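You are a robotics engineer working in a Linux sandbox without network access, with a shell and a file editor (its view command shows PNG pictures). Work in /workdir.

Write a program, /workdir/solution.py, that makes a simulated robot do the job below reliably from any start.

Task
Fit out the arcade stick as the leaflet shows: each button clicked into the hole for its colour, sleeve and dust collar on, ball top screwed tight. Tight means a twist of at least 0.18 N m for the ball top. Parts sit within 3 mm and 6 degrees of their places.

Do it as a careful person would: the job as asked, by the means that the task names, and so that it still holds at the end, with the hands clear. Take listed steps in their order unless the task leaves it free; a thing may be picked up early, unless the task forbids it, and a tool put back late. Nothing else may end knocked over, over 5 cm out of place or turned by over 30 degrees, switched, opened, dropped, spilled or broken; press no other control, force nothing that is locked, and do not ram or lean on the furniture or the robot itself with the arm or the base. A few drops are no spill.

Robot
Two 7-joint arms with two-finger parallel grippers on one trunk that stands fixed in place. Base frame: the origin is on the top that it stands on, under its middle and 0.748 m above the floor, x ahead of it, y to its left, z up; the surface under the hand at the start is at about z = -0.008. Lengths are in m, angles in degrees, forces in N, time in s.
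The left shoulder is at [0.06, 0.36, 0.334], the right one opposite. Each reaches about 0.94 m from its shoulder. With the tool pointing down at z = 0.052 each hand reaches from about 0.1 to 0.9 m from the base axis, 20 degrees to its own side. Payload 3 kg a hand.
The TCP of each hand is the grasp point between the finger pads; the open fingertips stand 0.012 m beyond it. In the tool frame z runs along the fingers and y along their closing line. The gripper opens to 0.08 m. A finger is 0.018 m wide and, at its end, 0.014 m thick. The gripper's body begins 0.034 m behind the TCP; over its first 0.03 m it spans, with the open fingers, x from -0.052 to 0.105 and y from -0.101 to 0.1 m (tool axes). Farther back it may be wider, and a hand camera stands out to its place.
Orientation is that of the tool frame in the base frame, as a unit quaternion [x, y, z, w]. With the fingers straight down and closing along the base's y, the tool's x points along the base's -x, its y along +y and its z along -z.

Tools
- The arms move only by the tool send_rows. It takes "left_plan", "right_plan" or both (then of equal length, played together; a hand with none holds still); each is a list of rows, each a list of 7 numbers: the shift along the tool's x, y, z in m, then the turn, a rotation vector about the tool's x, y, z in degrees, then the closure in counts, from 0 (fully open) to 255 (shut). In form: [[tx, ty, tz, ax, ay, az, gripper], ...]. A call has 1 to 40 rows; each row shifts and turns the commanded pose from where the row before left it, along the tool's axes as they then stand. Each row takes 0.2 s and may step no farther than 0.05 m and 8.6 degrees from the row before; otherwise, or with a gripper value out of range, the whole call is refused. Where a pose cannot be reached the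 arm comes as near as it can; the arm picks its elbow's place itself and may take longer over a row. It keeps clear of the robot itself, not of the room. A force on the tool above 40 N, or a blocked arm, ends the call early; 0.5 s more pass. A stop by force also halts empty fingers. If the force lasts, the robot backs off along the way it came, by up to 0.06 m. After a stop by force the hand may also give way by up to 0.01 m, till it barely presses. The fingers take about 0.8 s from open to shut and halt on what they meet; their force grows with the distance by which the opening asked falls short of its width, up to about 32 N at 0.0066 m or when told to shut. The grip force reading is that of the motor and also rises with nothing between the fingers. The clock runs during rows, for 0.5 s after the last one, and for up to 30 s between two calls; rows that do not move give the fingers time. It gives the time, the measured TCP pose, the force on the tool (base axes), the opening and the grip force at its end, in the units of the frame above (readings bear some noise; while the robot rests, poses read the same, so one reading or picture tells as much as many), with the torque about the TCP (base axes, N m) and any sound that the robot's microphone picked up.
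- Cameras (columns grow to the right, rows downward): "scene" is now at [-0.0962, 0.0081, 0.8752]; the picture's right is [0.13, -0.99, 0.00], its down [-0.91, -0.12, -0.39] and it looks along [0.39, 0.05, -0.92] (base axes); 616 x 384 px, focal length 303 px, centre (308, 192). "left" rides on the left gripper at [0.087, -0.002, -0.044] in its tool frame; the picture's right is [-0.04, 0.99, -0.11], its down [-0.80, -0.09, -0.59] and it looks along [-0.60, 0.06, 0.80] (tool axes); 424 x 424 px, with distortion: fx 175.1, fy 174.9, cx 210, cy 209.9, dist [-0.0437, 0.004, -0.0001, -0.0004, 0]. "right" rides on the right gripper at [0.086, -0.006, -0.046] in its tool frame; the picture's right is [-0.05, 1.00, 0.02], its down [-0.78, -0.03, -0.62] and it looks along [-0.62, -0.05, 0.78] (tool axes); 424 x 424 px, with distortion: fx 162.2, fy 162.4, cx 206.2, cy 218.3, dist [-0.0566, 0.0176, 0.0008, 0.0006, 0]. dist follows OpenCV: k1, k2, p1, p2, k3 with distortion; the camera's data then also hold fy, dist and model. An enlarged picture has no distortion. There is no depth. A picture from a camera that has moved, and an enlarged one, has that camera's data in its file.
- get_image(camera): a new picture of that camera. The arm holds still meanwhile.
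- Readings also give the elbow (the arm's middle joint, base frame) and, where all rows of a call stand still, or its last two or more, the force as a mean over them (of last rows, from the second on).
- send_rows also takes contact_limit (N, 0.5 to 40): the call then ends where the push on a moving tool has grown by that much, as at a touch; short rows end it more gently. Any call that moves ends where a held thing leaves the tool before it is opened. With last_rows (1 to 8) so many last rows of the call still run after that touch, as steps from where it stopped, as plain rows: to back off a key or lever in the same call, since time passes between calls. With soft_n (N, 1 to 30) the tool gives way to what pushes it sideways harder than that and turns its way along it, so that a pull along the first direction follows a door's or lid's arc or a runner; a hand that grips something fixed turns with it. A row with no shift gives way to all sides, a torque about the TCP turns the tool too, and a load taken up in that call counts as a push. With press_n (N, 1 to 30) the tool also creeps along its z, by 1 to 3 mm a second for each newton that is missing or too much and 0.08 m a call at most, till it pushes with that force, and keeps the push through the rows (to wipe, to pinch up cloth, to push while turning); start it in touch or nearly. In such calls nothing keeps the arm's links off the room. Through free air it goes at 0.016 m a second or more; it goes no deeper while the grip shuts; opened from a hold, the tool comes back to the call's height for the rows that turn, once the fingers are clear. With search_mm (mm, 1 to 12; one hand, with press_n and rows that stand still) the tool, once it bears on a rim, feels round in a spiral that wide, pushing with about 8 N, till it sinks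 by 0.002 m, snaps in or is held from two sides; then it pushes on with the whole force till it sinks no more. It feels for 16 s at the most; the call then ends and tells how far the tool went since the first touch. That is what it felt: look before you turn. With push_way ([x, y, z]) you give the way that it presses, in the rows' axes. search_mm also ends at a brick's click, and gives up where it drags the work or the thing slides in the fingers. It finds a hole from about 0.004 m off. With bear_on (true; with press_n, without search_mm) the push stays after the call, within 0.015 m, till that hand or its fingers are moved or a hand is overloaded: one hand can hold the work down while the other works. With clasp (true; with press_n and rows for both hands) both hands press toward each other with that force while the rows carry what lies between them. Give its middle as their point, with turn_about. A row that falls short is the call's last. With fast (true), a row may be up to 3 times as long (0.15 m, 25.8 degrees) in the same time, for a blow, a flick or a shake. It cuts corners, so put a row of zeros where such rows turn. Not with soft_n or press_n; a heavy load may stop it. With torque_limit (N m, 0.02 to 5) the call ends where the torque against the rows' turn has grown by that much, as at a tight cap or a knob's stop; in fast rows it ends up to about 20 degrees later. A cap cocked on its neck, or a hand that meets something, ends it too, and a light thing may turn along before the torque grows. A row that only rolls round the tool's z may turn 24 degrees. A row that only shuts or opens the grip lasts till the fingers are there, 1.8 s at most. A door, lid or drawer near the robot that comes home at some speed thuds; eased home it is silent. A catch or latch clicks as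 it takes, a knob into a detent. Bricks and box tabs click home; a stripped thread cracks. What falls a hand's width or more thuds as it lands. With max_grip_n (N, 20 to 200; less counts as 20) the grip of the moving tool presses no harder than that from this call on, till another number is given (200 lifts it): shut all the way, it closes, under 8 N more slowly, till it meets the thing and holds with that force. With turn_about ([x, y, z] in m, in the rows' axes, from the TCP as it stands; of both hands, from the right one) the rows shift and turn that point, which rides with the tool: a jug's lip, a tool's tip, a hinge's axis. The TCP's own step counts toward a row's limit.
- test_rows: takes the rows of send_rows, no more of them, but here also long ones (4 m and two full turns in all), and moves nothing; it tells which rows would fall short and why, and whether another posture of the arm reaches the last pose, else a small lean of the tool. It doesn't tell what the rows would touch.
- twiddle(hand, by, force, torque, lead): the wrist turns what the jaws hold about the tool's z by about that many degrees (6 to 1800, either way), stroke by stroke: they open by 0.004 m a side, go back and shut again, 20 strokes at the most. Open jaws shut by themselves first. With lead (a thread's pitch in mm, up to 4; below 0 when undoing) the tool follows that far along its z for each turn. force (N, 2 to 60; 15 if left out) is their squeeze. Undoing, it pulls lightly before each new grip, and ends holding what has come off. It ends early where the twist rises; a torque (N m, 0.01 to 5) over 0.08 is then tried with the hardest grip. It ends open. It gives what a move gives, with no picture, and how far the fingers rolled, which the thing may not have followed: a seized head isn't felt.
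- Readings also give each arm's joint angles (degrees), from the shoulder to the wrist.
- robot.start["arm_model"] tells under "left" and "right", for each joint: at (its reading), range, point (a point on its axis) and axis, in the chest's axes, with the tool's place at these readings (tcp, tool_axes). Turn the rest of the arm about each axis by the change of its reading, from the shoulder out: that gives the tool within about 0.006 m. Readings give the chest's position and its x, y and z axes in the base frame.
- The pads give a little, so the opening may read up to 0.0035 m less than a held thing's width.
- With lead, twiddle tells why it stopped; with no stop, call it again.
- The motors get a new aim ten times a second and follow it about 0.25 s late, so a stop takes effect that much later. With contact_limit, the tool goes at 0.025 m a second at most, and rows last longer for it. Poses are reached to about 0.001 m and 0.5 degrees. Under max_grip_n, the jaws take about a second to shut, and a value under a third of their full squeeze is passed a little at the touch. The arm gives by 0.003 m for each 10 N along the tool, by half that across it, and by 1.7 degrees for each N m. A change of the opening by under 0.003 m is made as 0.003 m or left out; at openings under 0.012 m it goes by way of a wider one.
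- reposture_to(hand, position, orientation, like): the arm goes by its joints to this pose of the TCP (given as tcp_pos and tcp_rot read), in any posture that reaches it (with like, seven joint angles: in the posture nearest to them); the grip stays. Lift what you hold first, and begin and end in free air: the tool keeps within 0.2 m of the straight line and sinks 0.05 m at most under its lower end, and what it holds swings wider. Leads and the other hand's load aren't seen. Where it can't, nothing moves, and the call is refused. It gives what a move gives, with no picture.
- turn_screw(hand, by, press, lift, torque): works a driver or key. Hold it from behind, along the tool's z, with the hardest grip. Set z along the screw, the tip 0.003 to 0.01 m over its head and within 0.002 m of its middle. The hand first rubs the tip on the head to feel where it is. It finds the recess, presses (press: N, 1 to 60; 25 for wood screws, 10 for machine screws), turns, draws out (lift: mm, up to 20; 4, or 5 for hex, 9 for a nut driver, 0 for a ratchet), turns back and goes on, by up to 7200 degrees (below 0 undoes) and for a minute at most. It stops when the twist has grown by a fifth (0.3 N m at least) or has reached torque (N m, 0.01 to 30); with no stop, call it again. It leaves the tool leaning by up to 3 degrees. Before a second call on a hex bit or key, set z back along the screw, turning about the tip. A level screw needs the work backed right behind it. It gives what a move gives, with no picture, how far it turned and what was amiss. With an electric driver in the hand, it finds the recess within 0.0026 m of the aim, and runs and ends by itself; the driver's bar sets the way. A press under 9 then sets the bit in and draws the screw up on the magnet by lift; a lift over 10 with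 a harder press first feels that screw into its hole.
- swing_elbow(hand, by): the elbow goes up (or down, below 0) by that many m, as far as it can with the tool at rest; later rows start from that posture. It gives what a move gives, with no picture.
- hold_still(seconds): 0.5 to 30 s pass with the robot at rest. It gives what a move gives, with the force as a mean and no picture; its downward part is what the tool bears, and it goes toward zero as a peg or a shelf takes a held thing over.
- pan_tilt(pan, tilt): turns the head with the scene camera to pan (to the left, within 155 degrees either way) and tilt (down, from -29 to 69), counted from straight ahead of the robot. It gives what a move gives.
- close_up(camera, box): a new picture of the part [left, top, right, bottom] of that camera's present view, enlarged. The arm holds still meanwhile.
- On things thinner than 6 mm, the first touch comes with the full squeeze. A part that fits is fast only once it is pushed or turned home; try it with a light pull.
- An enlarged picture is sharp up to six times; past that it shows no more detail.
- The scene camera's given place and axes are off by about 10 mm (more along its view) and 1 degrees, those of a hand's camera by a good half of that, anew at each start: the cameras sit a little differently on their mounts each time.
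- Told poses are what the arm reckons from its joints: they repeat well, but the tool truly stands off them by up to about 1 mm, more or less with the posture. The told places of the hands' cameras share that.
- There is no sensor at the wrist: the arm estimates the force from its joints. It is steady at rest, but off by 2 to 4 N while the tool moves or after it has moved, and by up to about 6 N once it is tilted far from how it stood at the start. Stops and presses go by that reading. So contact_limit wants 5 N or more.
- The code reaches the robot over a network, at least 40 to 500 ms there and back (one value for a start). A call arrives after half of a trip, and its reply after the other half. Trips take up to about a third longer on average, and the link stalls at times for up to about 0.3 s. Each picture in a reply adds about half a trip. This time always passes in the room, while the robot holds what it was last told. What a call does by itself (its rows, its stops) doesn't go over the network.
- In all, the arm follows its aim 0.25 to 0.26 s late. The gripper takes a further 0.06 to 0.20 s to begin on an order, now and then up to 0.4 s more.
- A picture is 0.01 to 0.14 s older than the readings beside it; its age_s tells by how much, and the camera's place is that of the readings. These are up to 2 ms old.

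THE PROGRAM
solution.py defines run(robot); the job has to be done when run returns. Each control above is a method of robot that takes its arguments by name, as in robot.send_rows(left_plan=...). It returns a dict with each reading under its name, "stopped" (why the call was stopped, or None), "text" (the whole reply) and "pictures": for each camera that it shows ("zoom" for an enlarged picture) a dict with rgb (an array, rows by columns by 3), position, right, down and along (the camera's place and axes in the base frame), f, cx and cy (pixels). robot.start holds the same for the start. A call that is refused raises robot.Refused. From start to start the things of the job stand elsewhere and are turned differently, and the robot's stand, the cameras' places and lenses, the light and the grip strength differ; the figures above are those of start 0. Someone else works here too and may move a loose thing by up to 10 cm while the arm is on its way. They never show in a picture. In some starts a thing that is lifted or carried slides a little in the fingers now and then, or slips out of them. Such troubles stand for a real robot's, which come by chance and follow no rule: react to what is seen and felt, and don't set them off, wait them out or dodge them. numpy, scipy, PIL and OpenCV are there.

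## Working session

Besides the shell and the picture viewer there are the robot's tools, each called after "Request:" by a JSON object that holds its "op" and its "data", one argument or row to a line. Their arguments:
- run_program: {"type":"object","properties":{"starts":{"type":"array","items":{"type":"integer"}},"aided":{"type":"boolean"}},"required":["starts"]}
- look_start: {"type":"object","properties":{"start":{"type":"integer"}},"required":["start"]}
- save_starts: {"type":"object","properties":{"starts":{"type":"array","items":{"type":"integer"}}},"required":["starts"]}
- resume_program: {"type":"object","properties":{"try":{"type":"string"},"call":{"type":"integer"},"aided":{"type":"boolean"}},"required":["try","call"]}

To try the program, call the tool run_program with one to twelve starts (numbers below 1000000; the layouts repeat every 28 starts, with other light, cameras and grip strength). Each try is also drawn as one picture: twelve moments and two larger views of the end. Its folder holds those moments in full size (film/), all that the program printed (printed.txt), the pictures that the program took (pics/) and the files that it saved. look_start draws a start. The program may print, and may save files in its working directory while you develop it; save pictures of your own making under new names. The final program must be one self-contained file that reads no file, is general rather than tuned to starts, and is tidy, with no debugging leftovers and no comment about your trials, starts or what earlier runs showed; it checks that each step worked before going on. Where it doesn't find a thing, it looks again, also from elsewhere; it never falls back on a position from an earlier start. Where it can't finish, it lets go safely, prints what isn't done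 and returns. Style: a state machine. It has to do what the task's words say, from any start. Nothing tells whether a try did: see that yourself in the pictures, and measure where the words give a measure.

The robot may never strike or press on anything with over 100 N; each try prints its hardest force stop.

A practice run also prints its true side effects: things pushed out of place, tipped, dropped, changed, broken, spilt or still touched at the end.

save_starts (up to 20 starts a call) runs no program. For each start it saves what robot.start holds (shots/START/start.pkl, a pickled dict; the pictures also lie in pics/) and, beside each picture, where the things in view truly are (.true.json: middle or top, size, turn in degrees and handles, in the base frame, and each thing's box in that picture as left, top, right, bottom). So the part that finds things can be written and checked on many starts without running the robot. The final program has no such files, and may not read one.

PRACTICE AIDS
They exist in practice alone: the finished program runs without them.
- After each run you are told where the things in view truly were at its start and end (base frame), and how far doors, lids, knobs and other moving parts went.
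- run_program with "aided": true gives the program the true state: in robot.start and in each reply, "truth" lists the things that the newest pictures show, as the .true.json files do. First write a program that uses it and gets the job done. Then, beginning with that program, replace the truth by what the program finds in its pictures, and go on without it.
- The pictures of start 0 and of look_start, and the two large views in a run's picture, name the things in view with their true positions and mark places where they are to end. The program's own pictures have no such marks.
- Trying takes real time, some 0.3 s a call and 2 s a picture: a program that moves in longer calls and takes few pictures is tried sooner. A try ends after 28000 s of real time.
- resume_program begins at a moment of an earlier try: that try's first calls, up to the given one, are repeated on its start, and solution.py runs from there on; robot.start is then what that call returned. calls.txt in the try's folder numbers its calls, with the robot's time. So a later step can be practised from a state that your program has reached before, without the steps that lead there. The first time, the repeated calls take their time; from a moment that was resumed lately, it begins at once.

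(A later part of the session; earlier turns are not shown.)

```bash
cd /workdir/dev; wc -l src/*.py; cat build.sh
```

```text
    15 src/00_head.py
    46 src/10_maths.py
   115 src/20_kinematics.py
    58 src/30_view.py
   128 src/40_shapes.py
   119 src/50_fit.py
   252 src/55_find.py
    25 src/58_calibrate.py
   114 src/60_room.py
   240 src/65_arm.py
   157 src/70_plan.py
   175 src/75_grips.py
   652 src/80_job.py
  2096 total
#!/bin/bash
# build.sh [debug|extra files...] : cat src/*.py (+ extras) into solution.py
cd /workdir/dev
python - "$@" <<'P'
import glob,sys
s='\n\n\n'.join(open(f).read().strip('\n') for f in sorted(glob.glob('src/*.py')))+'\n'
for x in sys.argv[1:]: s+=open('debug.py' if x=='debug' else x).read()
compile(s,'solution.py','exec');open('../solution.py','w').write(s);print(s.count('\n'),'lines')
P
```

```bash
cd /workdir/dev; cat src/80_job.py
```

```text
# ---------------------------------------------------------------- the job

Step = namedtuple("Step", "kind hole")

# pan, tilt
HEAD_POSES = [(0, 66), (14, 60), (-8, 69), (24, 55)]
# yaw, pitch, distance, slant
CALIBRATION_VIEWS = [(0, 0, 0.24, 25), (-60, 25, 0.17, 40), (-130, 0, 0.17, 35), (-40, -20, 0.25, 15),
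                     (40, 0, 0.16, 35), (90, 28, 0.24, 15), (150, 0, 0.17, 35)]
HOLE_ORDER = (3, 2, 1, 0, 7, 6, 5, 4)
PRESS_FORCE = 32
TIGHTENING_TORQUE = 0.3
LAST_TWIST = 6
MOST_TRIES = 20


class Job:
    """The state machine: each state does one thing, checks it, and returns the next state."""

    def __init__(self, robot):
        self.rig = Rig(robot)
        self.arms = self.rig.arms
        self.room = Room([arm.chain.shoulder for arm in self.arms])
        self.steps = None
        self.arm = self.part = self.stance = self.overview = None
        self.last_seen = self.fasten = self.first_stroke = None
        self.avoided = []
        self.tries = self.carries = self.turned = 0
        self.ball_upright = True

    def run(self):
        state = self.make_way
        while state:
            try:
                state = state()
            except Setback as setback:
                print(f"{state.__name__}: {setback}")
                self.tries += 1
                state = self.recover if self.tries <= MOST_TRIES else self.finish

    @property
    def seat(self):
        return self.room.seat(*self.steps[0])

    def seat_of(self, part):
        return self.room.seat(*next(step for step in self.steps if step.kind == part.kind))

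    # ------------------------------------------------------------ getting to know the place

    def make_way(self):
        """Raises both arms out of the scene camera's view."""
        for arm in self.arms:
            arm.move(np.array([*arm.position[:2], max(arm.position[2], 0.42)]), step=0.04)
        for arm in sorted(self.arms, key=lambda arm: arm.position[1] * arm.chain.side):
            arm.reposture(arm.parking())
        pan, tilt = HEAD_POSES[self.tries % len(HEAD_POSES)]
        self.rig.act("pan_tilt", pan=pan, tilt=tilt)
        return self.survey

    def survey(self):
        """Finds the case and reads the leaflet, with the hand cameras if the scene camera can't."""
        room = self.room
        self.overview = self.rig.overview("scene", np.zeros(6))
        room.case = find_case(Map(self.overview, CASE_HEIGHT), {})
        if not room.case:
            raise Setback("the case isn't in sight")
        views = itertools.chain([self.overview], (self.rig.overview(arm.name, arm.fix) for arm in self.arms))
        leaflet = next(filter(None, (find_leaflet(Map(view, room.table)) for view in views)), None)
        if not leaflet:
            raise Setback("the leaflet can't be read")
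        colours, room.card = leaflet
        self.steps = [Step(f"{colours[hole]} button", hole) for hole in HOLE_ORDER]
        self.steps += [Step(kind, None) for kind in ("sleeve", "collar", "ball top")]
        room.wanted = Counter(step.kind for step in self.steps)
        self.read_room()
        return self.calibrate

    def calibrate(self):
        """Looks at the case from several sides to learn its size and how the cameras really sit."""
        room, sightings = self.room, [("scene", self.overview, self.room.case)]
        for arm in self.arms:
            middle = room.case.place(HOLES.mean(0))
            for wish in CALIBRATION_VIEWS:
                view = self.view_from(arm, middle, 0.1, wish[0] - 45 * arm.chain.side, *wish[1:])
                seen = view and find_case(Map(view, middle[2], around(middle, 0.2)), {}, arm.fingers())
                if seen:
                    sightings.append((arm.name, view, seen))
                    middle[:2] = seen.place(HOLES.mean(0))[:2]
        fixes, case, error = adjust(sightings, room.case)
        if len(sightings) < 5 or error > 0.001:
            raise Setback("the views of the case don't agree")
        for arm in self.arms:
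            arm.fix = fixes.get(arm.name, arm.fix)
        self.rig.scene_fix, room.case, room.doubt = fixes["scene"], case, 0.0
        self.overview = View(self.overview.picture, self.rig.scene_fix)
        self.read_room()
        self.tries = 0
        return self.choose

    def read_room(self):
        """Enters what the overview shows into the room."""
        room = self.room
        top = Map(self.overview, room.table)
        _, room.card = find_leaflet(top) or (None, room.card)
        room.corner, room.other_mat = find_corner(top, room.card), find_other_mat(top)
        room.parts = find_parts(self.overview, room)

    # ------------------------------------------------------------ fetching a part

    def choose(self):
        """Picks the part, the arm and the grip for the next step, or a part that has to go out of the way first."""
        self.tries += 1
        if not self.steps or self.tries > MOST_TRIES:
            return self.finish
        parts = [part for part in self.room.parts if part.kind == self.steps[0].kind and (part.score >= SURE or self.tries > 1)]
        options = self.ways_to_take(parts) or self.ways_to_take(
            [other for part in parts for other in parts_in_the_way(self.arms, self.room, part, self.seat)])
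        options = options or [(take.cost + self.dislike(take), take, part)
                              for part in parts for take in freeing_stances(self.arms, self.room, part)]
        for _, stance, part in sorted(options, key=lambda option: option[0])[:12]:
            self.use(stance.arm)
            if stance.arm.can_reach(stance.low, stance.rotation):
                self.stance, self.part = stance, part
                return self.approach
        if options:
            return self.choose
        for part in parts:
            part.score = min(part.score, SURE - 0.1)
        return self.recover

    def ways_to_take(self, parts):
        options = []
        for part in parts:
            takes, direct = plan_fetch(self.arms, self.room, part, self.seat_of(part))
            extra = 10 * (not direct) + 30 * (part.score < SURE)
            options += [(take.cost + extra + (take.arm is not self.arm) + self.dislike(take), take, part) for take in takes]
        return options

    def approach(self):
        """Goes over the part and sees where it is now."""
        arm, stance, room, expected = self.stance.arm, self.stance, self.room, self.part
        self.last_seen = expected.position
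        self.use(arm)
        self.avoided.append(stance)
        try:
            self.travel(stance.joints)
        except Refusal:
            return self.choose
        arm.set_opening(stance.opening)
        view = arm.look(expected.position, 0.06)
        fresh = self.note_parts(view, expected.position, 0.07, expected)
        near = [part for part in fresh if part.kind == expected.kind and norm(part.position - expected.position) < 0.015]
        if not near:
            self.note_parts(arm.look(expected.position, 0.14), expected.position, 0.16)
            return self.choose
        self.part = near[0]
        low = stance.low + grip_point(self.part, stance.rotation, room) - grip_point(expected, stance.rotation, room)
        planner = Planner(arm, room, arm.asked_opening, without=self.part)
        if self.part.axis @ expected.axis < 0.98 or planner.hand_gaps(planner.hand, low, stance.rotation).min() < 0.0005:
            return self.choose
        if not arm.can_slide(low, stance.rotation):
            return self.choose
        self.stance = stance._replace(low=low, high=stance.high + (low - stance.low) * (1, 1, 0))
        return self.grasp

    def grasp(self):
        """Lowers the fingers round the part, shuts them and lifts."""
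        arm, stance, part = self.arm, self.stance, self.part
        over = self.room.support(part.position) + part.scale * BALL.height + 0.005 - lowest_tip(stance.rotation)[2]
        way = stance.high - stance.low
        arm.move(stance.low + way * min(1.0, (over - stance.low[2]) / way[2]), stance.rotation, 0.005, contact_limit=10)
        if not self.lower(stance.low, 0.003):
            raise Setback(f"the hand met something on its way down to the {part.kind}")
        arm.set_opening(0)
        if not 0.6 * part.shape.width < arm.opening < stance.opening - 0.004:
            raise Setback(f"the fingers didn't get the {part.kind}")
        arm.hold(part)
        self.avoided.pop()
        self.room.parts.remove(part)
        self.carries = 0
        arm.move(stance.high, stance.rotation, step=0.012)
        return self.carry

    def search(self):
        """Looks for a missing part with the hand cameras, first where the scene camera can't see."""
        room, kind = self.room, self.steps[0].kind
        x, y = np.meshgrid(np.arange(BEHIND, 0.8, 0.025), np.arange(-0.4, 0.8, 0.025))
        cells = np.stack([x.ravel(), y.ravel(), np.full(x.size, room.table + 0.008)], 1)
        cells = cells[distances(cells, room.furniture() + [room.case_solid()]).min(1) > 0.005]
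        middle = room.case.position if self.last_seen is None else self.last_seen
        chance = np.where(self.is_overseen(cells), 0.03, 1.0)
        chance *= np.exp(-(norm(cells - middle) / 0.3) ** 2)
        chance += sum(norm(cells - part.position) < 0.03 for part in room.parts if part.kind == kind)
        for _ in range(16):
            if any(part.kind == kind and part.score >= SURE for part in room.parts):
                break
            cell = cells[np.argmax(np.exp(-(norm(cells[:, None] - cells) / 0.08) ** 2) @ chance * chance ** 0.3)]
            chance[norm(cells - cell) < 0.03] *= 0.1
            towards_case = np.degrees(np.arctan2(*(room.case.position - cell)[1::-1]))
            for arm in self.nearest_arms(cell):
                view = self.view_from(arm, cell, 0.13, towards_case, 0, 0.22, 20)
                if view:
                    self.note_parts(view, cell, 0.17)
                    seen = view.holds(view.project(cells), 25) & room.in_sight(view.origin, cells, [room.case_solid()])
                    chance[seen & (norm(cells - cell) < 0.13)] *= 0.01
                    break
        self.ball_upright &= self.seat.shape is not BALL
        return self.choose

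    def inspect_ball(self):
        """Looks at the loose ball top from all round; it stands upright if there is no clear sign of its bore."""
        for ball in [part for part in self.room.parts if part.shape is BALL]:
            signs = [(1, -UP)]
            for arm, yaw in itertools.product(self.nearest_arms(ball.position), range(-150, 180, 60)):
                view = self.view_from(arm, ball.position, 0.035, yaw - 15 * arm.chain.side, 0, 0.16, 62)
                signs += signs_of_bore(view, ball, arm.fingers()) if view else []
                clearness, bore = max(signs, key=lambda sign: sign[0])
                if clearness > 2.5:
                    break
            ball.axes = self.room.ball_axes = axes_along(-bore)
            self.ball_upright = ball.tilt < UPRIGHT
        return self.choose

    # ------------------------------------------------------------ fitting a part

    def carry(self):
        """Brings the part over its seat, if this grip can seat it."""
        arm = self.arm
        self.carries += 1
        if not self.check_grip() or abs(arm.held.axis[1]) > 0.06 or abs(upright_pitch(arm.held)) > 42:
            return self.set_down
        if arm.held.kind != self.seat.kind or self.carries > 3 or arm.held.shape is BALL and not self.ball_upright:
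            return self.set_down
        places = seating_stances(arm, self.room, arm.held, self.seat)
        return self.insert if self.bring(places) else self.set_down

    def insert(self):
        """Lines the part up with its seat by sight and lowers it by touch."""
        arm, room, rotation = self.arm, self.room, self.stance.rotation
        planned = self.seat.position
        self.look_at_case(self.seat.position)
        if norm(self.seat.position - planned) > 0.006:
            return self.carry
        seat, entry = self.seat, entry_height(self.seat, room)
        for gap in (0.005, 0.002):
            if not self.check_grip() or arm.carried().tilt > 2.5:
                raise Setback(f"the {seat.kind} has slid in the fingers")
            aim = np.array([*seat.position[:2], entry + gap]) - rotation @ arm.held.foot
            arm.move(aim, rotation, step=0.005, contact_limit=10)
        low = release_point(arm.held, seat, rotation, room)
        low[:2] = aim[:2]
        if seat.shape is BALL:
            arm.feel(low - 0.003 * UP)
            return self.catch_thread
        self.rig.heard_snap = False
        if not self.lower(low, 0.0012) and not self.ease_in(low[2]):
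            self.avoided.append(self.stance)
            raise Setback(f"the {seat.kind} didn't find its seat")
        self.let_go()
        return self.check_seat

    def check_seat(self):
        """Sees whether the part has come to rest in its seat."""
        if not self.is_seated(self.arm.look(self.seat.position, 0.035)):
            raise Setback(f"the {self.seat.kind} isn't seen in its seat")
        return self.press if self.seat.shape is BUTTON else self.tick_off

    def press(self):
        """Pushes the button home with the shut fingers, little by little, till it clicks."""
        arm, self.fasten = self.arm, self.press
        crown = self.seat.position + UP * (self.seat.height / 2 + UNCLICKED)
        arm.set_opening(0)
        self.go_over(lambda rotation: crown - lowest_tip(rotation))
        arm.move(self.stance.low + 0.003 * UP, self.stance.rotation, step=0.005, contact_limit=10)
        unloaded, push = arm.reading("contact_force")[2], 0
        arm.feel(self.stance.low - 0.001 * UP)
        while not self.rig.heard_snap and push < PRESS_FORCE and arm.aim[0][2] > self.stance.low[2] - 0.016:
            stopped = arm.play(arm.line(arm.aim[0] - 0.0015 * UP, None, 0.0006))
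            push = PRESS_FORCE if stopped else arm.reading("contact_force")[2] - unloaded
        home = self.rig.heard_snap or (push >= PRESS_FORCE and abs(arm.position[2] + UNCLICKED - self.stance.low[2]) < 0.001)
        arm.rise(self.stance.high[2])
        if not home:
            self.fasten = None
            raise Setback("the button didn't click")
        return self.tick_off

    def catch_thread(self):
        """Turns the ball top, still held, till a light pull shows that it is on the thread."""
        arm, pivot = self.arm, self.seat.position
        planner = Planner(arm, self.room, arm.opening)
        for _ in range(2):
            arm.play(arm.arc(pivot, planner.free_turn(arm.joints, pivot, -30), 8, 0.0005))
            self.turned = planner.free_turn(arm.joints, pivot, 90)
            arm.play(arm.arc(pivot, self.turned, 6, 0.0005), torque_limit=TIGHTENING_TORQUE)
            level, rest = arm.position[2], np.array([*arm.aim[0][:2], arm.position[2]])
            arm.play(arm.line(rest + 0.003 * UP, None, 0.0008))
            caught = arm.position[2] < level + 0.0015
< truncated lines 298-349 >
...      if self.first_stroke[0] <= 20:
            self.avoided.append(self.stance)
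        arm.rise(self.stance.high[2])
        return self.screw

    def tighten(self):
        """Twists the ball top slowly, and reads that twist from what goes when the fingers open."""
        arm = self.arm
        arm.play(arm.arc(self.seat.position, LAST_TWIST, 1))
        twist = arm.reading("moment")[2]
        arm.set_opening(self.stance.opening)
        if twist - arm.reading("moment")[2] < TIGHTENING_TORQUE:
            return self.stroke
        arm.rise(self.stance.high[2])
        return self.check_seat

    def tick_off(self):
        kind, hole = self.steps.pop(0)
        if hole is None:
            self.room.on_shaft.append(kind)
        else:
            self.room.case.fitted[hole] = KINDS[kind][1]
        self.room.wanted[kind] -= 1
        self.tries, self.avoided, self.last_seen, self.fasten = 0, [], None, None
        print(f"fitted: {kind}")
        return self.choose

    def set_down(self):
        """Stands the part on a free spot, as upright as the hand can, to take it anew."""
        arm, room, held = self.arm, self.room, self.arm.held
        planner = Planner(arm, room, approach_opening(held))
        wished = upright_pitch(held) if abs(held.axis[1]) < 0.3 else self.stance.pitch
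        pitches = sorted({float(np.clip(wished, -limit, limit)) for limit in range(0, 64, 3)}, key=abs)[::-1]
        awaited = [part for part in room.parts if part.kind == self.steps[0].kind != held.kind]
        spots = [spot for spot in free_spots(room) if all(norm(spot - part.position) > 0.22 for part in awaited)]
        spots = spots[:30:3] + spots[30::12] + (list(room.case.place(PLATE_SPOTS)) if held.shape is COLLAR else [])
        for pitch, spot in itertools.product(pitches, spots):
            def aim(rotation):
                turned = held.moved(0, rotation)
                return spot + UP * turned.depth() - turned.position

            places = stances(planner, [pitch], aim, room.case.position[2] + CARRY_HEIGHT, range(0, 360, 30))
            standing = Part(held.kind, held.scale, spot + UP * held.height / 2)
            if places and plan_fetch(self.arms, room, standing, self.seat_of(held))[1] and self.bring(places):
                break
        else:
            raise Setback(f"there is no place to set the {held.kind} down")
        if not arm.feel(self.stance.low + 0.012 * UP, 0.004):
            arm.feel(self.stance.low - 0.004 * UP)
        self.let_go()
        self.note_parts(arm.look(spot, 0.08), spot, 0.09)
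        return self.inspect_ball if self.seat.shape is BALL else self.choose

    # ------------------------------------------------------------ trouble and the end

    def recover(self):
        """Gets the hand up and clear, and finds out what has become of the part."""
        arm, room = self.arm, self.room
        if room.doubt:
            self.arm = None
            return self.make_way
        if arm:
            arm.play([arm.aim] * 2)
            if arm.held and arm.opening < 0.6 * arm.held.shape.width:
                self.last_seen, arm.held = arm.position, None
            if not arm.held and arm.opening > arm.asked_opening + 0.003:
                arm.set_opening(arm.opening + 0.008)
            arm.rise(max(room.case.position[2] + CARRY_HEIGHT, self.stance.high[2] if self.stance else 0))
            if arm.held:
                return self.carry
        self.look_over()
        if arm and self.fasten:
            self.use(arm)
            return self.fasten
        lost_near_seat = self.last_seen is not None and norm((self.last_seen - self.seat.position)[:2]) < 0.12
        return self.review_seat if lost_near_seat else self.search

    def review_seat(self):
        """Looks whether a part that was last known near its seat has come to rest in it."""
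        for arm in self.nearest_arms(self.seat.position):
            view = self.view_from(arm, self.seat.position, 0.035, -45 * arm.chain.side, 0, 0.15, 40)
            if view:
                self.look_at_case(self.seat.position)
                if self.is_seated(view):
                    return {BUTTON: self.press, BALL: self.screw}.get(self.seat.shape, self.tick_off)
        return self.search

    def finish(self):
        """Puts down what is held, takes the hands away and tells what isn't done."""
        for act in (self.set_down, self.lay_down, self.withdraw, self.withdraw):
            try:
                if self.arm and (self.arm.held or act == self.withdraw):
                    act()
            except Setback as setback:
                print(f"finish: {setback}")
        if self.steps is None:
            print("not done: nothing was fitted")
        for kind, hole in self.steps or []:
            print(f"not done: {kind}" + ("" if hole is None else f" in hole {hole + 1}"))

    def lay_down(self):
        """Lowers the held part onto whatever is under it."""
        self.stance = self.stance._replace(high=self.arm.position, rotation=self.arm.rotation)
        for level in np.arange(self.arm.position[2], self.room.table, -0.05):
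            if self.arm.feel(np.array([*self.stance.high[:2], level - 0.05]), 0.003):
                break
        self.let_go()

    def withdraw(self):
        self.use(None)

    # ------------------------------------------------------------ moving

    def use(self, arm):
        """Makes an arm the working one, after the other has been parked."""
        if self.arm and self.arm is not arm:
            self.travel(self.arm.parking())
        self.arm = arm

    def nearest_arms(self, point):
        """The arms, first the one that reaches a point with more ease."""
        return sorted(self.arms, key=lambda arm: abs(norm((point - arm.chain.shoulder)[:2]) - 0.55))

    def travel(self, joints):
        """Takes the working arm to a posture by a clear way, and by another if the robot refuses that."""
        arm = self.arm
        planner = Planner(arm, self.room, arm.opening)
        for _ in range(4):
            for posture in planner.route(arm.joints, joints):
                try:
                    arm.reposture(posture)
                except Refusal:
                    pose = arm.chain.forward(posture)[:2]
                    if planner.slide(arm.joints, [pose]) is None or not arm.can_slide(*pose):
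                        arm.refused = np.vstack([arm.refused, posture])
                        break
                    arm.move(*pose)
            else:
                return
            if np.allclose(posture, joints):
                break
        raise Refusal("the robot finds no way there")

    def bring(self, places):
        """Takes the hand over one of the stances, in straight lines if it can; returns whether there was one."""
        arm = self.arm
        if not places:
            return False
        planner = Planner(arm, self.room, arm.opening)
        places = sorted(places, key=lambda place: place.cost + self.dislike(place) + angle_between(place.rotation, arm.rotation) / 90)
        good = [place for place in places if place.cost < places[0].cost + 2]
        for rise, place in itertools.product((0, 0.035, 0.1), good[:6]):
            level = max(arm.position[2], place.high[2]) + rise
            poses = [(np.array([*arm.position[:2], level]), arm.rotation), (np.array([*place.high[:2], level]), place.rotation),
                     (place.high, place.rotation)]
            run = planner.slide(arm.joints, poses)
            if run is None:
                continue
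            down, _ = arm.chain.follow(run[-1:], place.low, place.rotation)
            if planner.strain(down) < planner.strain(place.joints[None]) + 1.5:
                for position, rotation in poses:
                    if norm(position - arm.position) > 0.003 or angle_between(rotation, arm.rotation) > 2:
                        arm.move(position, rotation)
                break
        else:
            place = places[0]
            self.travel(place.joints)
        self.stance = place
        if not arm.can_slide(place.low, place.rotation):
            self.avoided.append(place)
            arm.out_of_reach.append((place.low, place.rotation))
            raise Setback("the arm can't go down there")
        return True

    def go_over(self, aim):
        """Takes the empty hand over aim(rotation), as upright as it can be there."""
        planner = Planner(self.arm, self.room, self.arm.opening)
        hover = self.seat.position[2] + self.seat.height / 2 + 0.035
        if not any(self.bring(stances(planner, pitches, aim, hover)) for pitches in PITCH_TIERS):
            raise Setback(f"the hand can't get at the {self.seat.kind}")

    def lower(self, point, step):
        """Lowers the hand by touch, past light brushes; returns whether it got to the point."""
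        for _ in range(3):
            level = self.arm.position[2]
            if not self.arm.feel(point, step) or self.arm.position[2] < point[2] + 0.002:
                return True
            if self.arm.position[2] > level - 0.0007:
                break
        return False

    def ease_in(self, level):
        """Lowers a stuck part from where the rim has pushed it, then from round there; returns whether it went in."""
        arm = self.arm
        for start in arm.position + np.vstack([0 * UP, circle(0.001, 6)]):
            arm.play(arm.line(start + 0.001 * UP, None, 0.001))
            if self.lower(np.array([*start[:2], level]), 0.0012):
                return True
        return False

    def dislike(self, stance):
        """Extra cost for stances like those that have failed in this step."""
        return 4 * sum(other.arm is stance.arm and norm(other.low - stance.low) < 0.02
                       and angle_between(other.rotation, stance.rotation) < 25 for other in self.avoided) ** 2

    def let_go(self):
        arm = self.arm
        self.last_seen = arm.position
        arm.set_opening(arm.opening + 0.008)
        arm.held = None
        arm.move(self.stance.high, self.stance.rotation, step=0.01)

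    # ------------------------------------------------------------ looking

    def look_over(self):
        """Parks the arms and finds the case and the loose parts anew from above."""
        room = self.room
        self.use(None)
        self.overview = self.rig.overview("scene", self.rig.scene_fix)
        self.follow_case(find_case(Map(self.overview, room.case.position[2]), room.case.fitted), self.overview)
        hidden = [part for part in room.parts if not self.is_overseen(part.position + circle(part.radius + 0.01, 8)).all()]
        loose = [part for part in find_parts(self.overview, room) if norm(part.position - self.seat.position) > 0.004]
        room.parts = surest(loose + hidden, room.wanted)

    def is_overseen(self, points):
        """Whether the scene camera sees points past the case and the parked arms."""
        screens = [self.room.case_solid()] + [solid for arm in self.arms for solid in arm.solids(arm.parking())]
        return self.room.in_sight(self.overview.origin, points, screens)

    def view_from(self, arm, point, radius, *wish):
        """A close-up of a point from about the wished side, or None if the arm can't see it."""
        joints = Planner(arm, self.room, FULL_OPENING).viewpoint(point + UP * (0.005 + self.room.doubt), *wish)
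        if joints is None:
            return None
        self.use(arm)
        try:
            self.travel(joints)
        except Refusal:
            return None
        if arm.asked_opening < FULL_OPENING:
            arm.set_opening(FULL_OPENING)
        return arm.look(point, radius)

    def note_parts(self, view, middle, radius, expected=None):
        """Brings the room's parts up to date with a hand camera's view; returns those that it shows."""
        room = self.room
        fresh = find_parts(view, room, around(middle, radius), self.arm.fingers(), expected)

        def trust(part):
            if part in fresh:
                return part.score + (part.score >= SURE)
            return part.score - 0.3 * (norm(part.position - middle) < 0.7 * radius)

        old = [part for part in room.parts if part is not expected and trust(part) > SURE - 0.3]
        room.parts = surest(fresh + old, room.wanted, trust)
        return [part for part in room.parts if part in fresh]

    def look_at_case(self, point):
        """Measures the case anew near a point, and looks farther if it has been moved."""
        arm, case = self.arm, self.room.case
        point = np.array([*point[:2], case.position[2]])
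        seen = fit(arm.look(point, 0.085), case, CASE_SLACK, (0.005, 0.002, 0.001), arm.fingers())
        if seen.score > 0.55:
            self.room.case = seen
            return
        view = arm.look(point, 0.25)
        if not self.follow_case(find_case(Map(view, point[2], around(point, 0.3)), case.fitted, arm.fingers()), view):
            raise Setback("the case isn't where it was")

    def follow_case(self, seen, view):
        """Takes over the place of the case as it was seen; returns whether it was seen."""
        case = self.room.case
        if seen and norm(seen.rim() - case.rim())[:2].max() > 0.004:
            moved = copy.copy(case)
            moved.position = view.on_level(view.project(seen.position), case.position[2])
            moved.axes = spin(UP, np.arctan2(seen.axes[1, 0], seen.axes[0, 0]))
            self.room.case = fit(view, moved, CASE_SLACK, (0.005, 0.002, 0.001))
        return seen is not None

    def check_grip(self):
        """Sees how the part sits in the fingers now; returns whether that could be made out."""
        arm = self.arm
        if arm.opening < 0.6 * arm.held.shape.width:
            raise Setback(f"the {arm.held.kind} has left the fingers")
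        part, hiders = arm.carried(), arm.fingers()
        view = arm.look(part.position, 0.032)
        best = fit(view, part, (0.0003, 0.0005, 0.0005, 0.2, 0.2, 0), (0.0015, 0.001), hiders, arm.rotation)
        slid = fit(view, part, (0.003, 0.0007, 0.004, 1, 6, 1), (0.01, 0.004, 0.002, 0.001, 0.001), hiders, arm.rotation)
        if slid.score > best.score + 0.1:
            best = slid
        if best.score > 0.55:
            arm.hold(best)
        return best.score > 0.55

    def is_seated(self, view):
        """Whether the working hand's view shows the step's part in its seat; a dark one has to stand out from the plate."""
        part = self.seat.moved(UP * UNCLICKED / 2 * (self.seat.shape is BUTTON))
        seen = fit(view, part, (0.0005, 0.0005, 0.002, 0.5, 0.5, 0), (0.004, 0.002, 0.001), self.arm.fingers())
        own, plate = (colour_at(view, ring).max() for ring in (part.position + circle(0.8 * part.radius), part.foot + circle(0.03)))
        return seen.score > 0.55 and norm(seen.position - part.position) < 0.0025 and (part.look != "dark" or own < plate / 2)


def run(robot):
    Job(robot).run()
```

```bash
cd /workdir/dev; sed -n 296,352p src/80_job.py; cat src/70_plan.py
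```

```text
            arm.play(arm.line(rest + 0.003 * UP, None, 0.0008))
            caught = arm.position[2] < level + 0.0015
            arm.play(arm.line(rest, None, 0.001))
            if caught:
                self.fasten = self.screw
                self.let_go()
                return self.screw
        print("catch_thread: the thread hasn't caught")
        arm.rise(self.stance.high[2])
        return self.set_down

    def screw(self):
        """Sets the open fingers round the ball top, in a posture that leaves room to turn."""
        thread_left = self.seat.scale * max(0.0, THREAD_LENGTH - THREAD_LEAD * self.turned / 360)
        planned = self.seat.position
        options = [stance for arm in self.arms for stance in turning_stances(arm, self.room, self.seat.moved(UP * thread_left))]
        if not options:
            raise Setback("no hand can get at the ball top")
        stance = min(options, key=lambda stance: stance.cost + 2 * (stance.arm is not self.arm) + self.dislike(stance))
        self.use(stance.arm)
        self.avoided.append(stance)
        self.travel(stance.joints)
        self.arm.set_opening(stance.opening)
        self.look_at_case(planned)
        shift = self.seat.position - planned
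        self.stance = stance._replace(low=stance.low + shift, high=stance.high + shift)
        self.arm.move(self.stance.high)
        if not self.lower(self.stance.low, 0.004):
            raise Setback("the hand met something on its way down to the ball top")
        self.avoided.pop()
        self.first_stroke = None
        return self.stroke

    def stroke(self):
        """Turns the open hand back, grips, and turns the ball top on till the stroke ends or it resists."""
        arm, pivot = self.arm, self.seat.position
        if self.turned > 2 * 360 * THREAD_LENGTH / THREAD_LEAD:
            raise Setback("the ball top doesn't get tight")
        planner = Planner(arm, self.room, self.stance.opening)
        arm.play(arm.arc(pivot, planner.free_turn(arm.joints, pivot, -STROKE / (1 if self.first_stroke else 2)), 8.5))
        arm.set_opening(0)
        if arm.opening < 0.6 * BALL.width:
            self.fasten = None
            raise Setback("the ball top isn't on the shaft")
        stroke, before = max(0, planner.free_turn(arm.joints, pivot, STROKE + LAST_TWIST) - LAST_TWIST), arm.rotation
        resisted = arm.play(arm.arc(pivot, stroke, 8.5, THREAD_LEAD * stroke / 360), torque_limit=TIGHTENING_TORQUE + 0.05)
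        self.turned += max(angle_between(before, arm.rotation), 20)
        if resisted:
            return self.tighten
        arm.set_opening(self.stance.opening)
        self.first_stroke = self.first_stroke or (stroke, arm.reading("elbow"))
        if stroke > max(20, 0.6 * self.first_stroke[0]) and norm(arm.reading("elbow") - self.first_stroke[1]) < 0.06:
            return self.stroke
        if self.first_stroke[0] <= 20:
            self.avoided.append(self.stance)
        arm.rise(self.stance.high[2])
        return self.screw
# ---------------------------------------------------------------- planning

Stance = namedtuple("Stance", "cost arm opening pitch rotation low high joints")
RETREATS = [(0, 0, 0.04), (0, 0, 0.12), (0, 0, 0.22), (0.08, 0, 0.04), (0.2, 0, 0.12)]
LEAST_GAP = 0.0015
LOADED_ROLL = 28
LEVERS = np.array([0.7, 0.7, 0.5, 0.5, 0.25, 0.25, 0.12])


def stance_cost(stance):
    return stance.cost


class Planner:
    """Clear poses and ways for one arm among the solids of the room, as they stand now."""

    def __init__(self, arm, room, opening, without=None):
        self.arm, self.chain, self.room, self.opening = arm, arm.chain, room, opening
        other = next(other for other in arm.rig.arms if other is not arm)
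        self.solids = room.furniture(guarded=True) + room.work(without) + other.solids(other.parking())
        self.hand = hand_spheres(opening)
        self.loaded = self.hand
        if arm.held:
            self.loaded = np.vstack([self.hand, [*arm.held.position, np.hypot(arm.held.radius, arm.held.height / 2)]])

    def hand_gaps(self, spheres, position, rotation):
        """Gaps (..., solids) between the hand and each solid."""
        centres = position[..., None, :] + spheres[:, :3] @ rotation.swapaxes(-1, -2)
        return (distances(centres, self.solids) - spheres[:, 3:]).min(-2)

    def arm_gaps(self, joints):
        """Gaps of the links to each solid, of wrist and hand to the own upper arm, and to refused postures."""
        position, rotation, centres = self.chain.forward(joints)
        link, radius = self.chain.ball_link, self.chain.ball_radius
        to_room = (distances(centres[:, link > 1], self.solids) - radius[link > 1, None]).min(1)
        palm = position[:, None] + np.array([(0, -0.07, -0.065), (0, 0.07, -0.065), (0.075, 0, -0.068)]) @ rotation.swapaxes(1, 2)
        outer, reach = np.hstack([centres[:, link > 3], palm]), np.r_[radius[link > 3], [0.04] * 3]
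        to_self = norm(outer[:, :, None] - centres[:, None, link < 3]) - reach[:, None] - radius[link < 3]
        to_refused = np.radians(np.abs(joints[:, None] - self.arm.refused)) @ LEVERS - 0.08
        return np.column_stack([to_room, to_self.min((1, 2)), to_refused])

    def strain(self, joints):
        """Cost of postures for nearness to joint ends and solids; infinite where too near."""
        margin, gap = self.chain.margin(joints), self.arm_gaps(joints).min(1)
        cost = 2 * np.exp(-margin / 12).sum(1) + 4 * np.exp(-gap / 0.02) + np.maximum(joints[:, 3] - 155, 0) / 5
        cost += 0.4 * norm(joints[:, [2, 4]] / 90) ** 2 + 8 * np.exp(-self.chain.dexterity(joints) / 0.02)
        return np.where((margin.min(1) > 3) & (gap > 0.008), cost, np.inf)

    def stance(self, pitch, rotation, low, highs, cost=0.0):
        """The best posture for going straight from one of highs to low and back, or None."""
        if self.hand_gaps(self.hand, low, rotation).min() < LEAST_GAP or self.arm.fell_short(low, rotation):
            return None
        ways = [(high, self.hand_gaps(self.hand, np.linspace(low, high, 7), rotation).min(0)) for high in highs]
        ways = [(high, gaps) for high, gaps in ways if gaps.min() >= LEAST_GAP]
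        lower = self.chain.postures(low, rotation, 6.0) if ways else []
        strain = self.strain(lower) if len(lower) else np.empty(0)
        best = [index for index in np.argsort(strain)[:8] if np.isfinite(strain[index])]
        found = []
        for high, gaps in ways if best else []:
            upper, miss = self.chain.follow(lower[best], high, rotation, 3)
            total = (strain[best] + self.strain(upper)) / 2 + (np.abs(upper - lower[best]).max(1) / 30) ** 4
            total += np.abs(upper - self.arm.joints) @ LEVERS / 300 + np.where(miss < 0.001, 0, np.inf)
            total += cost + 3 * np.exp(-gaps / 0.006).sum()
            if np.isfinite(total.min()):
                found.append(Stance(total.min(), self.arm, self.opening, pitch, rotation, low, high, upper[total.argmin()]))
        return min(found, key=stance_cost, default=None)

    def gaps(self, joints):
        """All gaps (postures, ...) of the arm, the hand and what it holds."""
        return np.hstack([self.arm_gaps(joints), self.hand_gaps(self.loaded, *self.chain.forward(joints)[:2])])

    def is_clear(self, joints):
        """Whether a run of postures keeps its distance from each thing, or at least what its ends have."""
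        gaps = self.gaps(joints)
        return np.all(gaps > np.minimum(0.012, gaps[[0, -1]].min(0) - 0.003))

    def slide(self, joints, poses):
        """The postures along straight moves through poses, or None if the way isn't clear."""
        run = [joints]
        for position, rotation in poses:
            start, axes, _ = self.chain.forward(run[-1])
            turn = Rotation.from_matrix(axes.T @ rotation).as_rotvec()
            for share in np.linspace(0, 1, 2 + int(max(norm(position - start) / 0.012, norm(turn) / 0.1)))[1:]:
                joints, miss = self.chain.follow(run[-1], start + share * (position - start),
                                                 axes @ Rotation.from_rotvec(share * turn).as_matrix(), 1)
                if miss > 0.001 or self.chain.margin(joints).min() < 3 or np.abs(joints - run[-1]).max() > 10:
                    return None
                run.append(joints)
        run = np.array(run)
        return run if np.isfinite(self.strain(run[-1:])) and self.is_clear(run) else None

    def free_turn(self, joints, pivot, most):
        """How many of so many degrees the hand can turn, clockwise about the upright line through a pivot."""
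        run, angles = [joints], np.linspace(0, most, 2 + int(abs(most) / 6))
        position, rotation, _ = self.chain.forward(joints)
        for turn in spin(UP, -np.radians(angles[1:])):
            run.append(self.chain.follow(run[-1], pivot + turn @ (position - pivot), turn @ rotation, 1)[0])
        run = np.array(run)
        gap = np.hstack([self.arm_gaps(run), self.hand_gaps(self.hand, *self.chain.forward(run)[:2])]).min(1)
        margin, dexterity = self.chain.margin(run).min(1), self.chain.dexterity(run)
        free = (gap > min(0.01, gap[0] - 0.001)) & (margin > min(8, margin[0] - 1)) & (dexterity > min(0.04, 0.85 * dexterity[0]))
        free[1:] &= np.abs(np.diff(run, axis=0)).max(1) < 12
        return angles[np.cumprod(free).sum() - 1]

    def route(self, start, goal):
        """Postures that lead clear from start to goal, each a short way from the one before."""
        def between(a, b, step):
            rolls = abs(b[4] - a[4]) / LOADED_ROLL if self.arm.held else 0
            return np.linspace(a, b, 2 + int(max(np.radians(np.abs(b - a)) @ LEVERS / step, rolls)))

        nodes = [start, goal, self.arm.parking()]
        for joints, retreat in itertools.product((start, goal), RETREATS):
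            position, rotation, _ = self.chain.forward(joints)
            nodes.append(self.chain.follow(joints, position + retreat, rotation)[0])
        dice = np.random.default_rng(0)
        mixes = dice.dirichlet(np.full(len(nodes), 0.25), 300) @ nodes
        extra = np.concatenate([nodes[2:] + self.arm.visited, mixes + dice.normal(size=mixes.shape) * dice.uniform(0, 30, (300, 1))])
        extra = extra[self.chain.margin(extra).min(1) > 5]
        gaps = self.gaps(np.concatenate([nodes[:2], extra]))
        roomy = np.all(gaps[2:] > np.minimum(0.025, gaps[:2].min(0) + 0.005), axis=1)
        nodes = np.concatenate([nodes[:2], extra[roomy]])
        lengths = norm((nodes[:, None] - nodes) * LEVERS) + 10
        checked = set()
        for _ in range(300):
            _, previous = dijkstra(lengths, indices=1, return_predecessors=True)
            way = [0]
            while way[-1] > 1 or way[-1] == 0:
                way.append(previous[way[-1]])
            if way[-1] != 1:
                break
            for a, b in zip(way, way[1:]):
                if (a, b) not in checked and not self.is_clear(between(nodes[a], nodes[b], 0.02)):
                    lengths[a, b] = lengths[b, a] = np.inf
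                    lengths[max(a, b)] *= 1.1 if max(a, b) > 1 else 1
                    break
                checked.add((a, b))
            else:
                return [joints for a, b in zip(way, way[1:]) for joints in between(nodes[a], nodes[b], 1.0)[1:]]
        raise Refusal("no clear way was found for the arm")

    def viewpoint(self, point, yaw, pitch, distance, slant):
        """A posture, as near as can be to the one asked, from which the hand camera sees a point.

        slant is the angle between the fingers and the line of sight.
        """
        screens, patch = [self.room.case_solid()], point + np.vstack([circle(0.02, 6), 0 * UP])
        patch = patch[distances(patch, self.room.furniture() + screens).min(1) > 0.004]
        changes = itertools.product(range(-150, 181, 30), (0, -15, 15, -30, -45), (0, 0.06, 0.14, 0.26, 0.4))
        for turn, lean, back in sorted(changes, key=lambda c: abs(c[0]) / 60 + abs(c[1]) / 10 + c[2] / 0.05):
            rotation = tool_down(yaw + turn, pitch + lean)
            eye = point - rotation @ spin([0, 1, 0], -np.radians(slant)) @ UP * (distance + back)
            position = eye - rotation @ self.arm.eye
            if self.hand_gaps(self.hand, position, rotation).min() > 0.015 and self.room.in_sight(eye, patch, screens).all():
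                stance = self.stance(0, rotation, position, [position])
                if stance and stance.cost < 5:
                    return stance.joints
        return None
```

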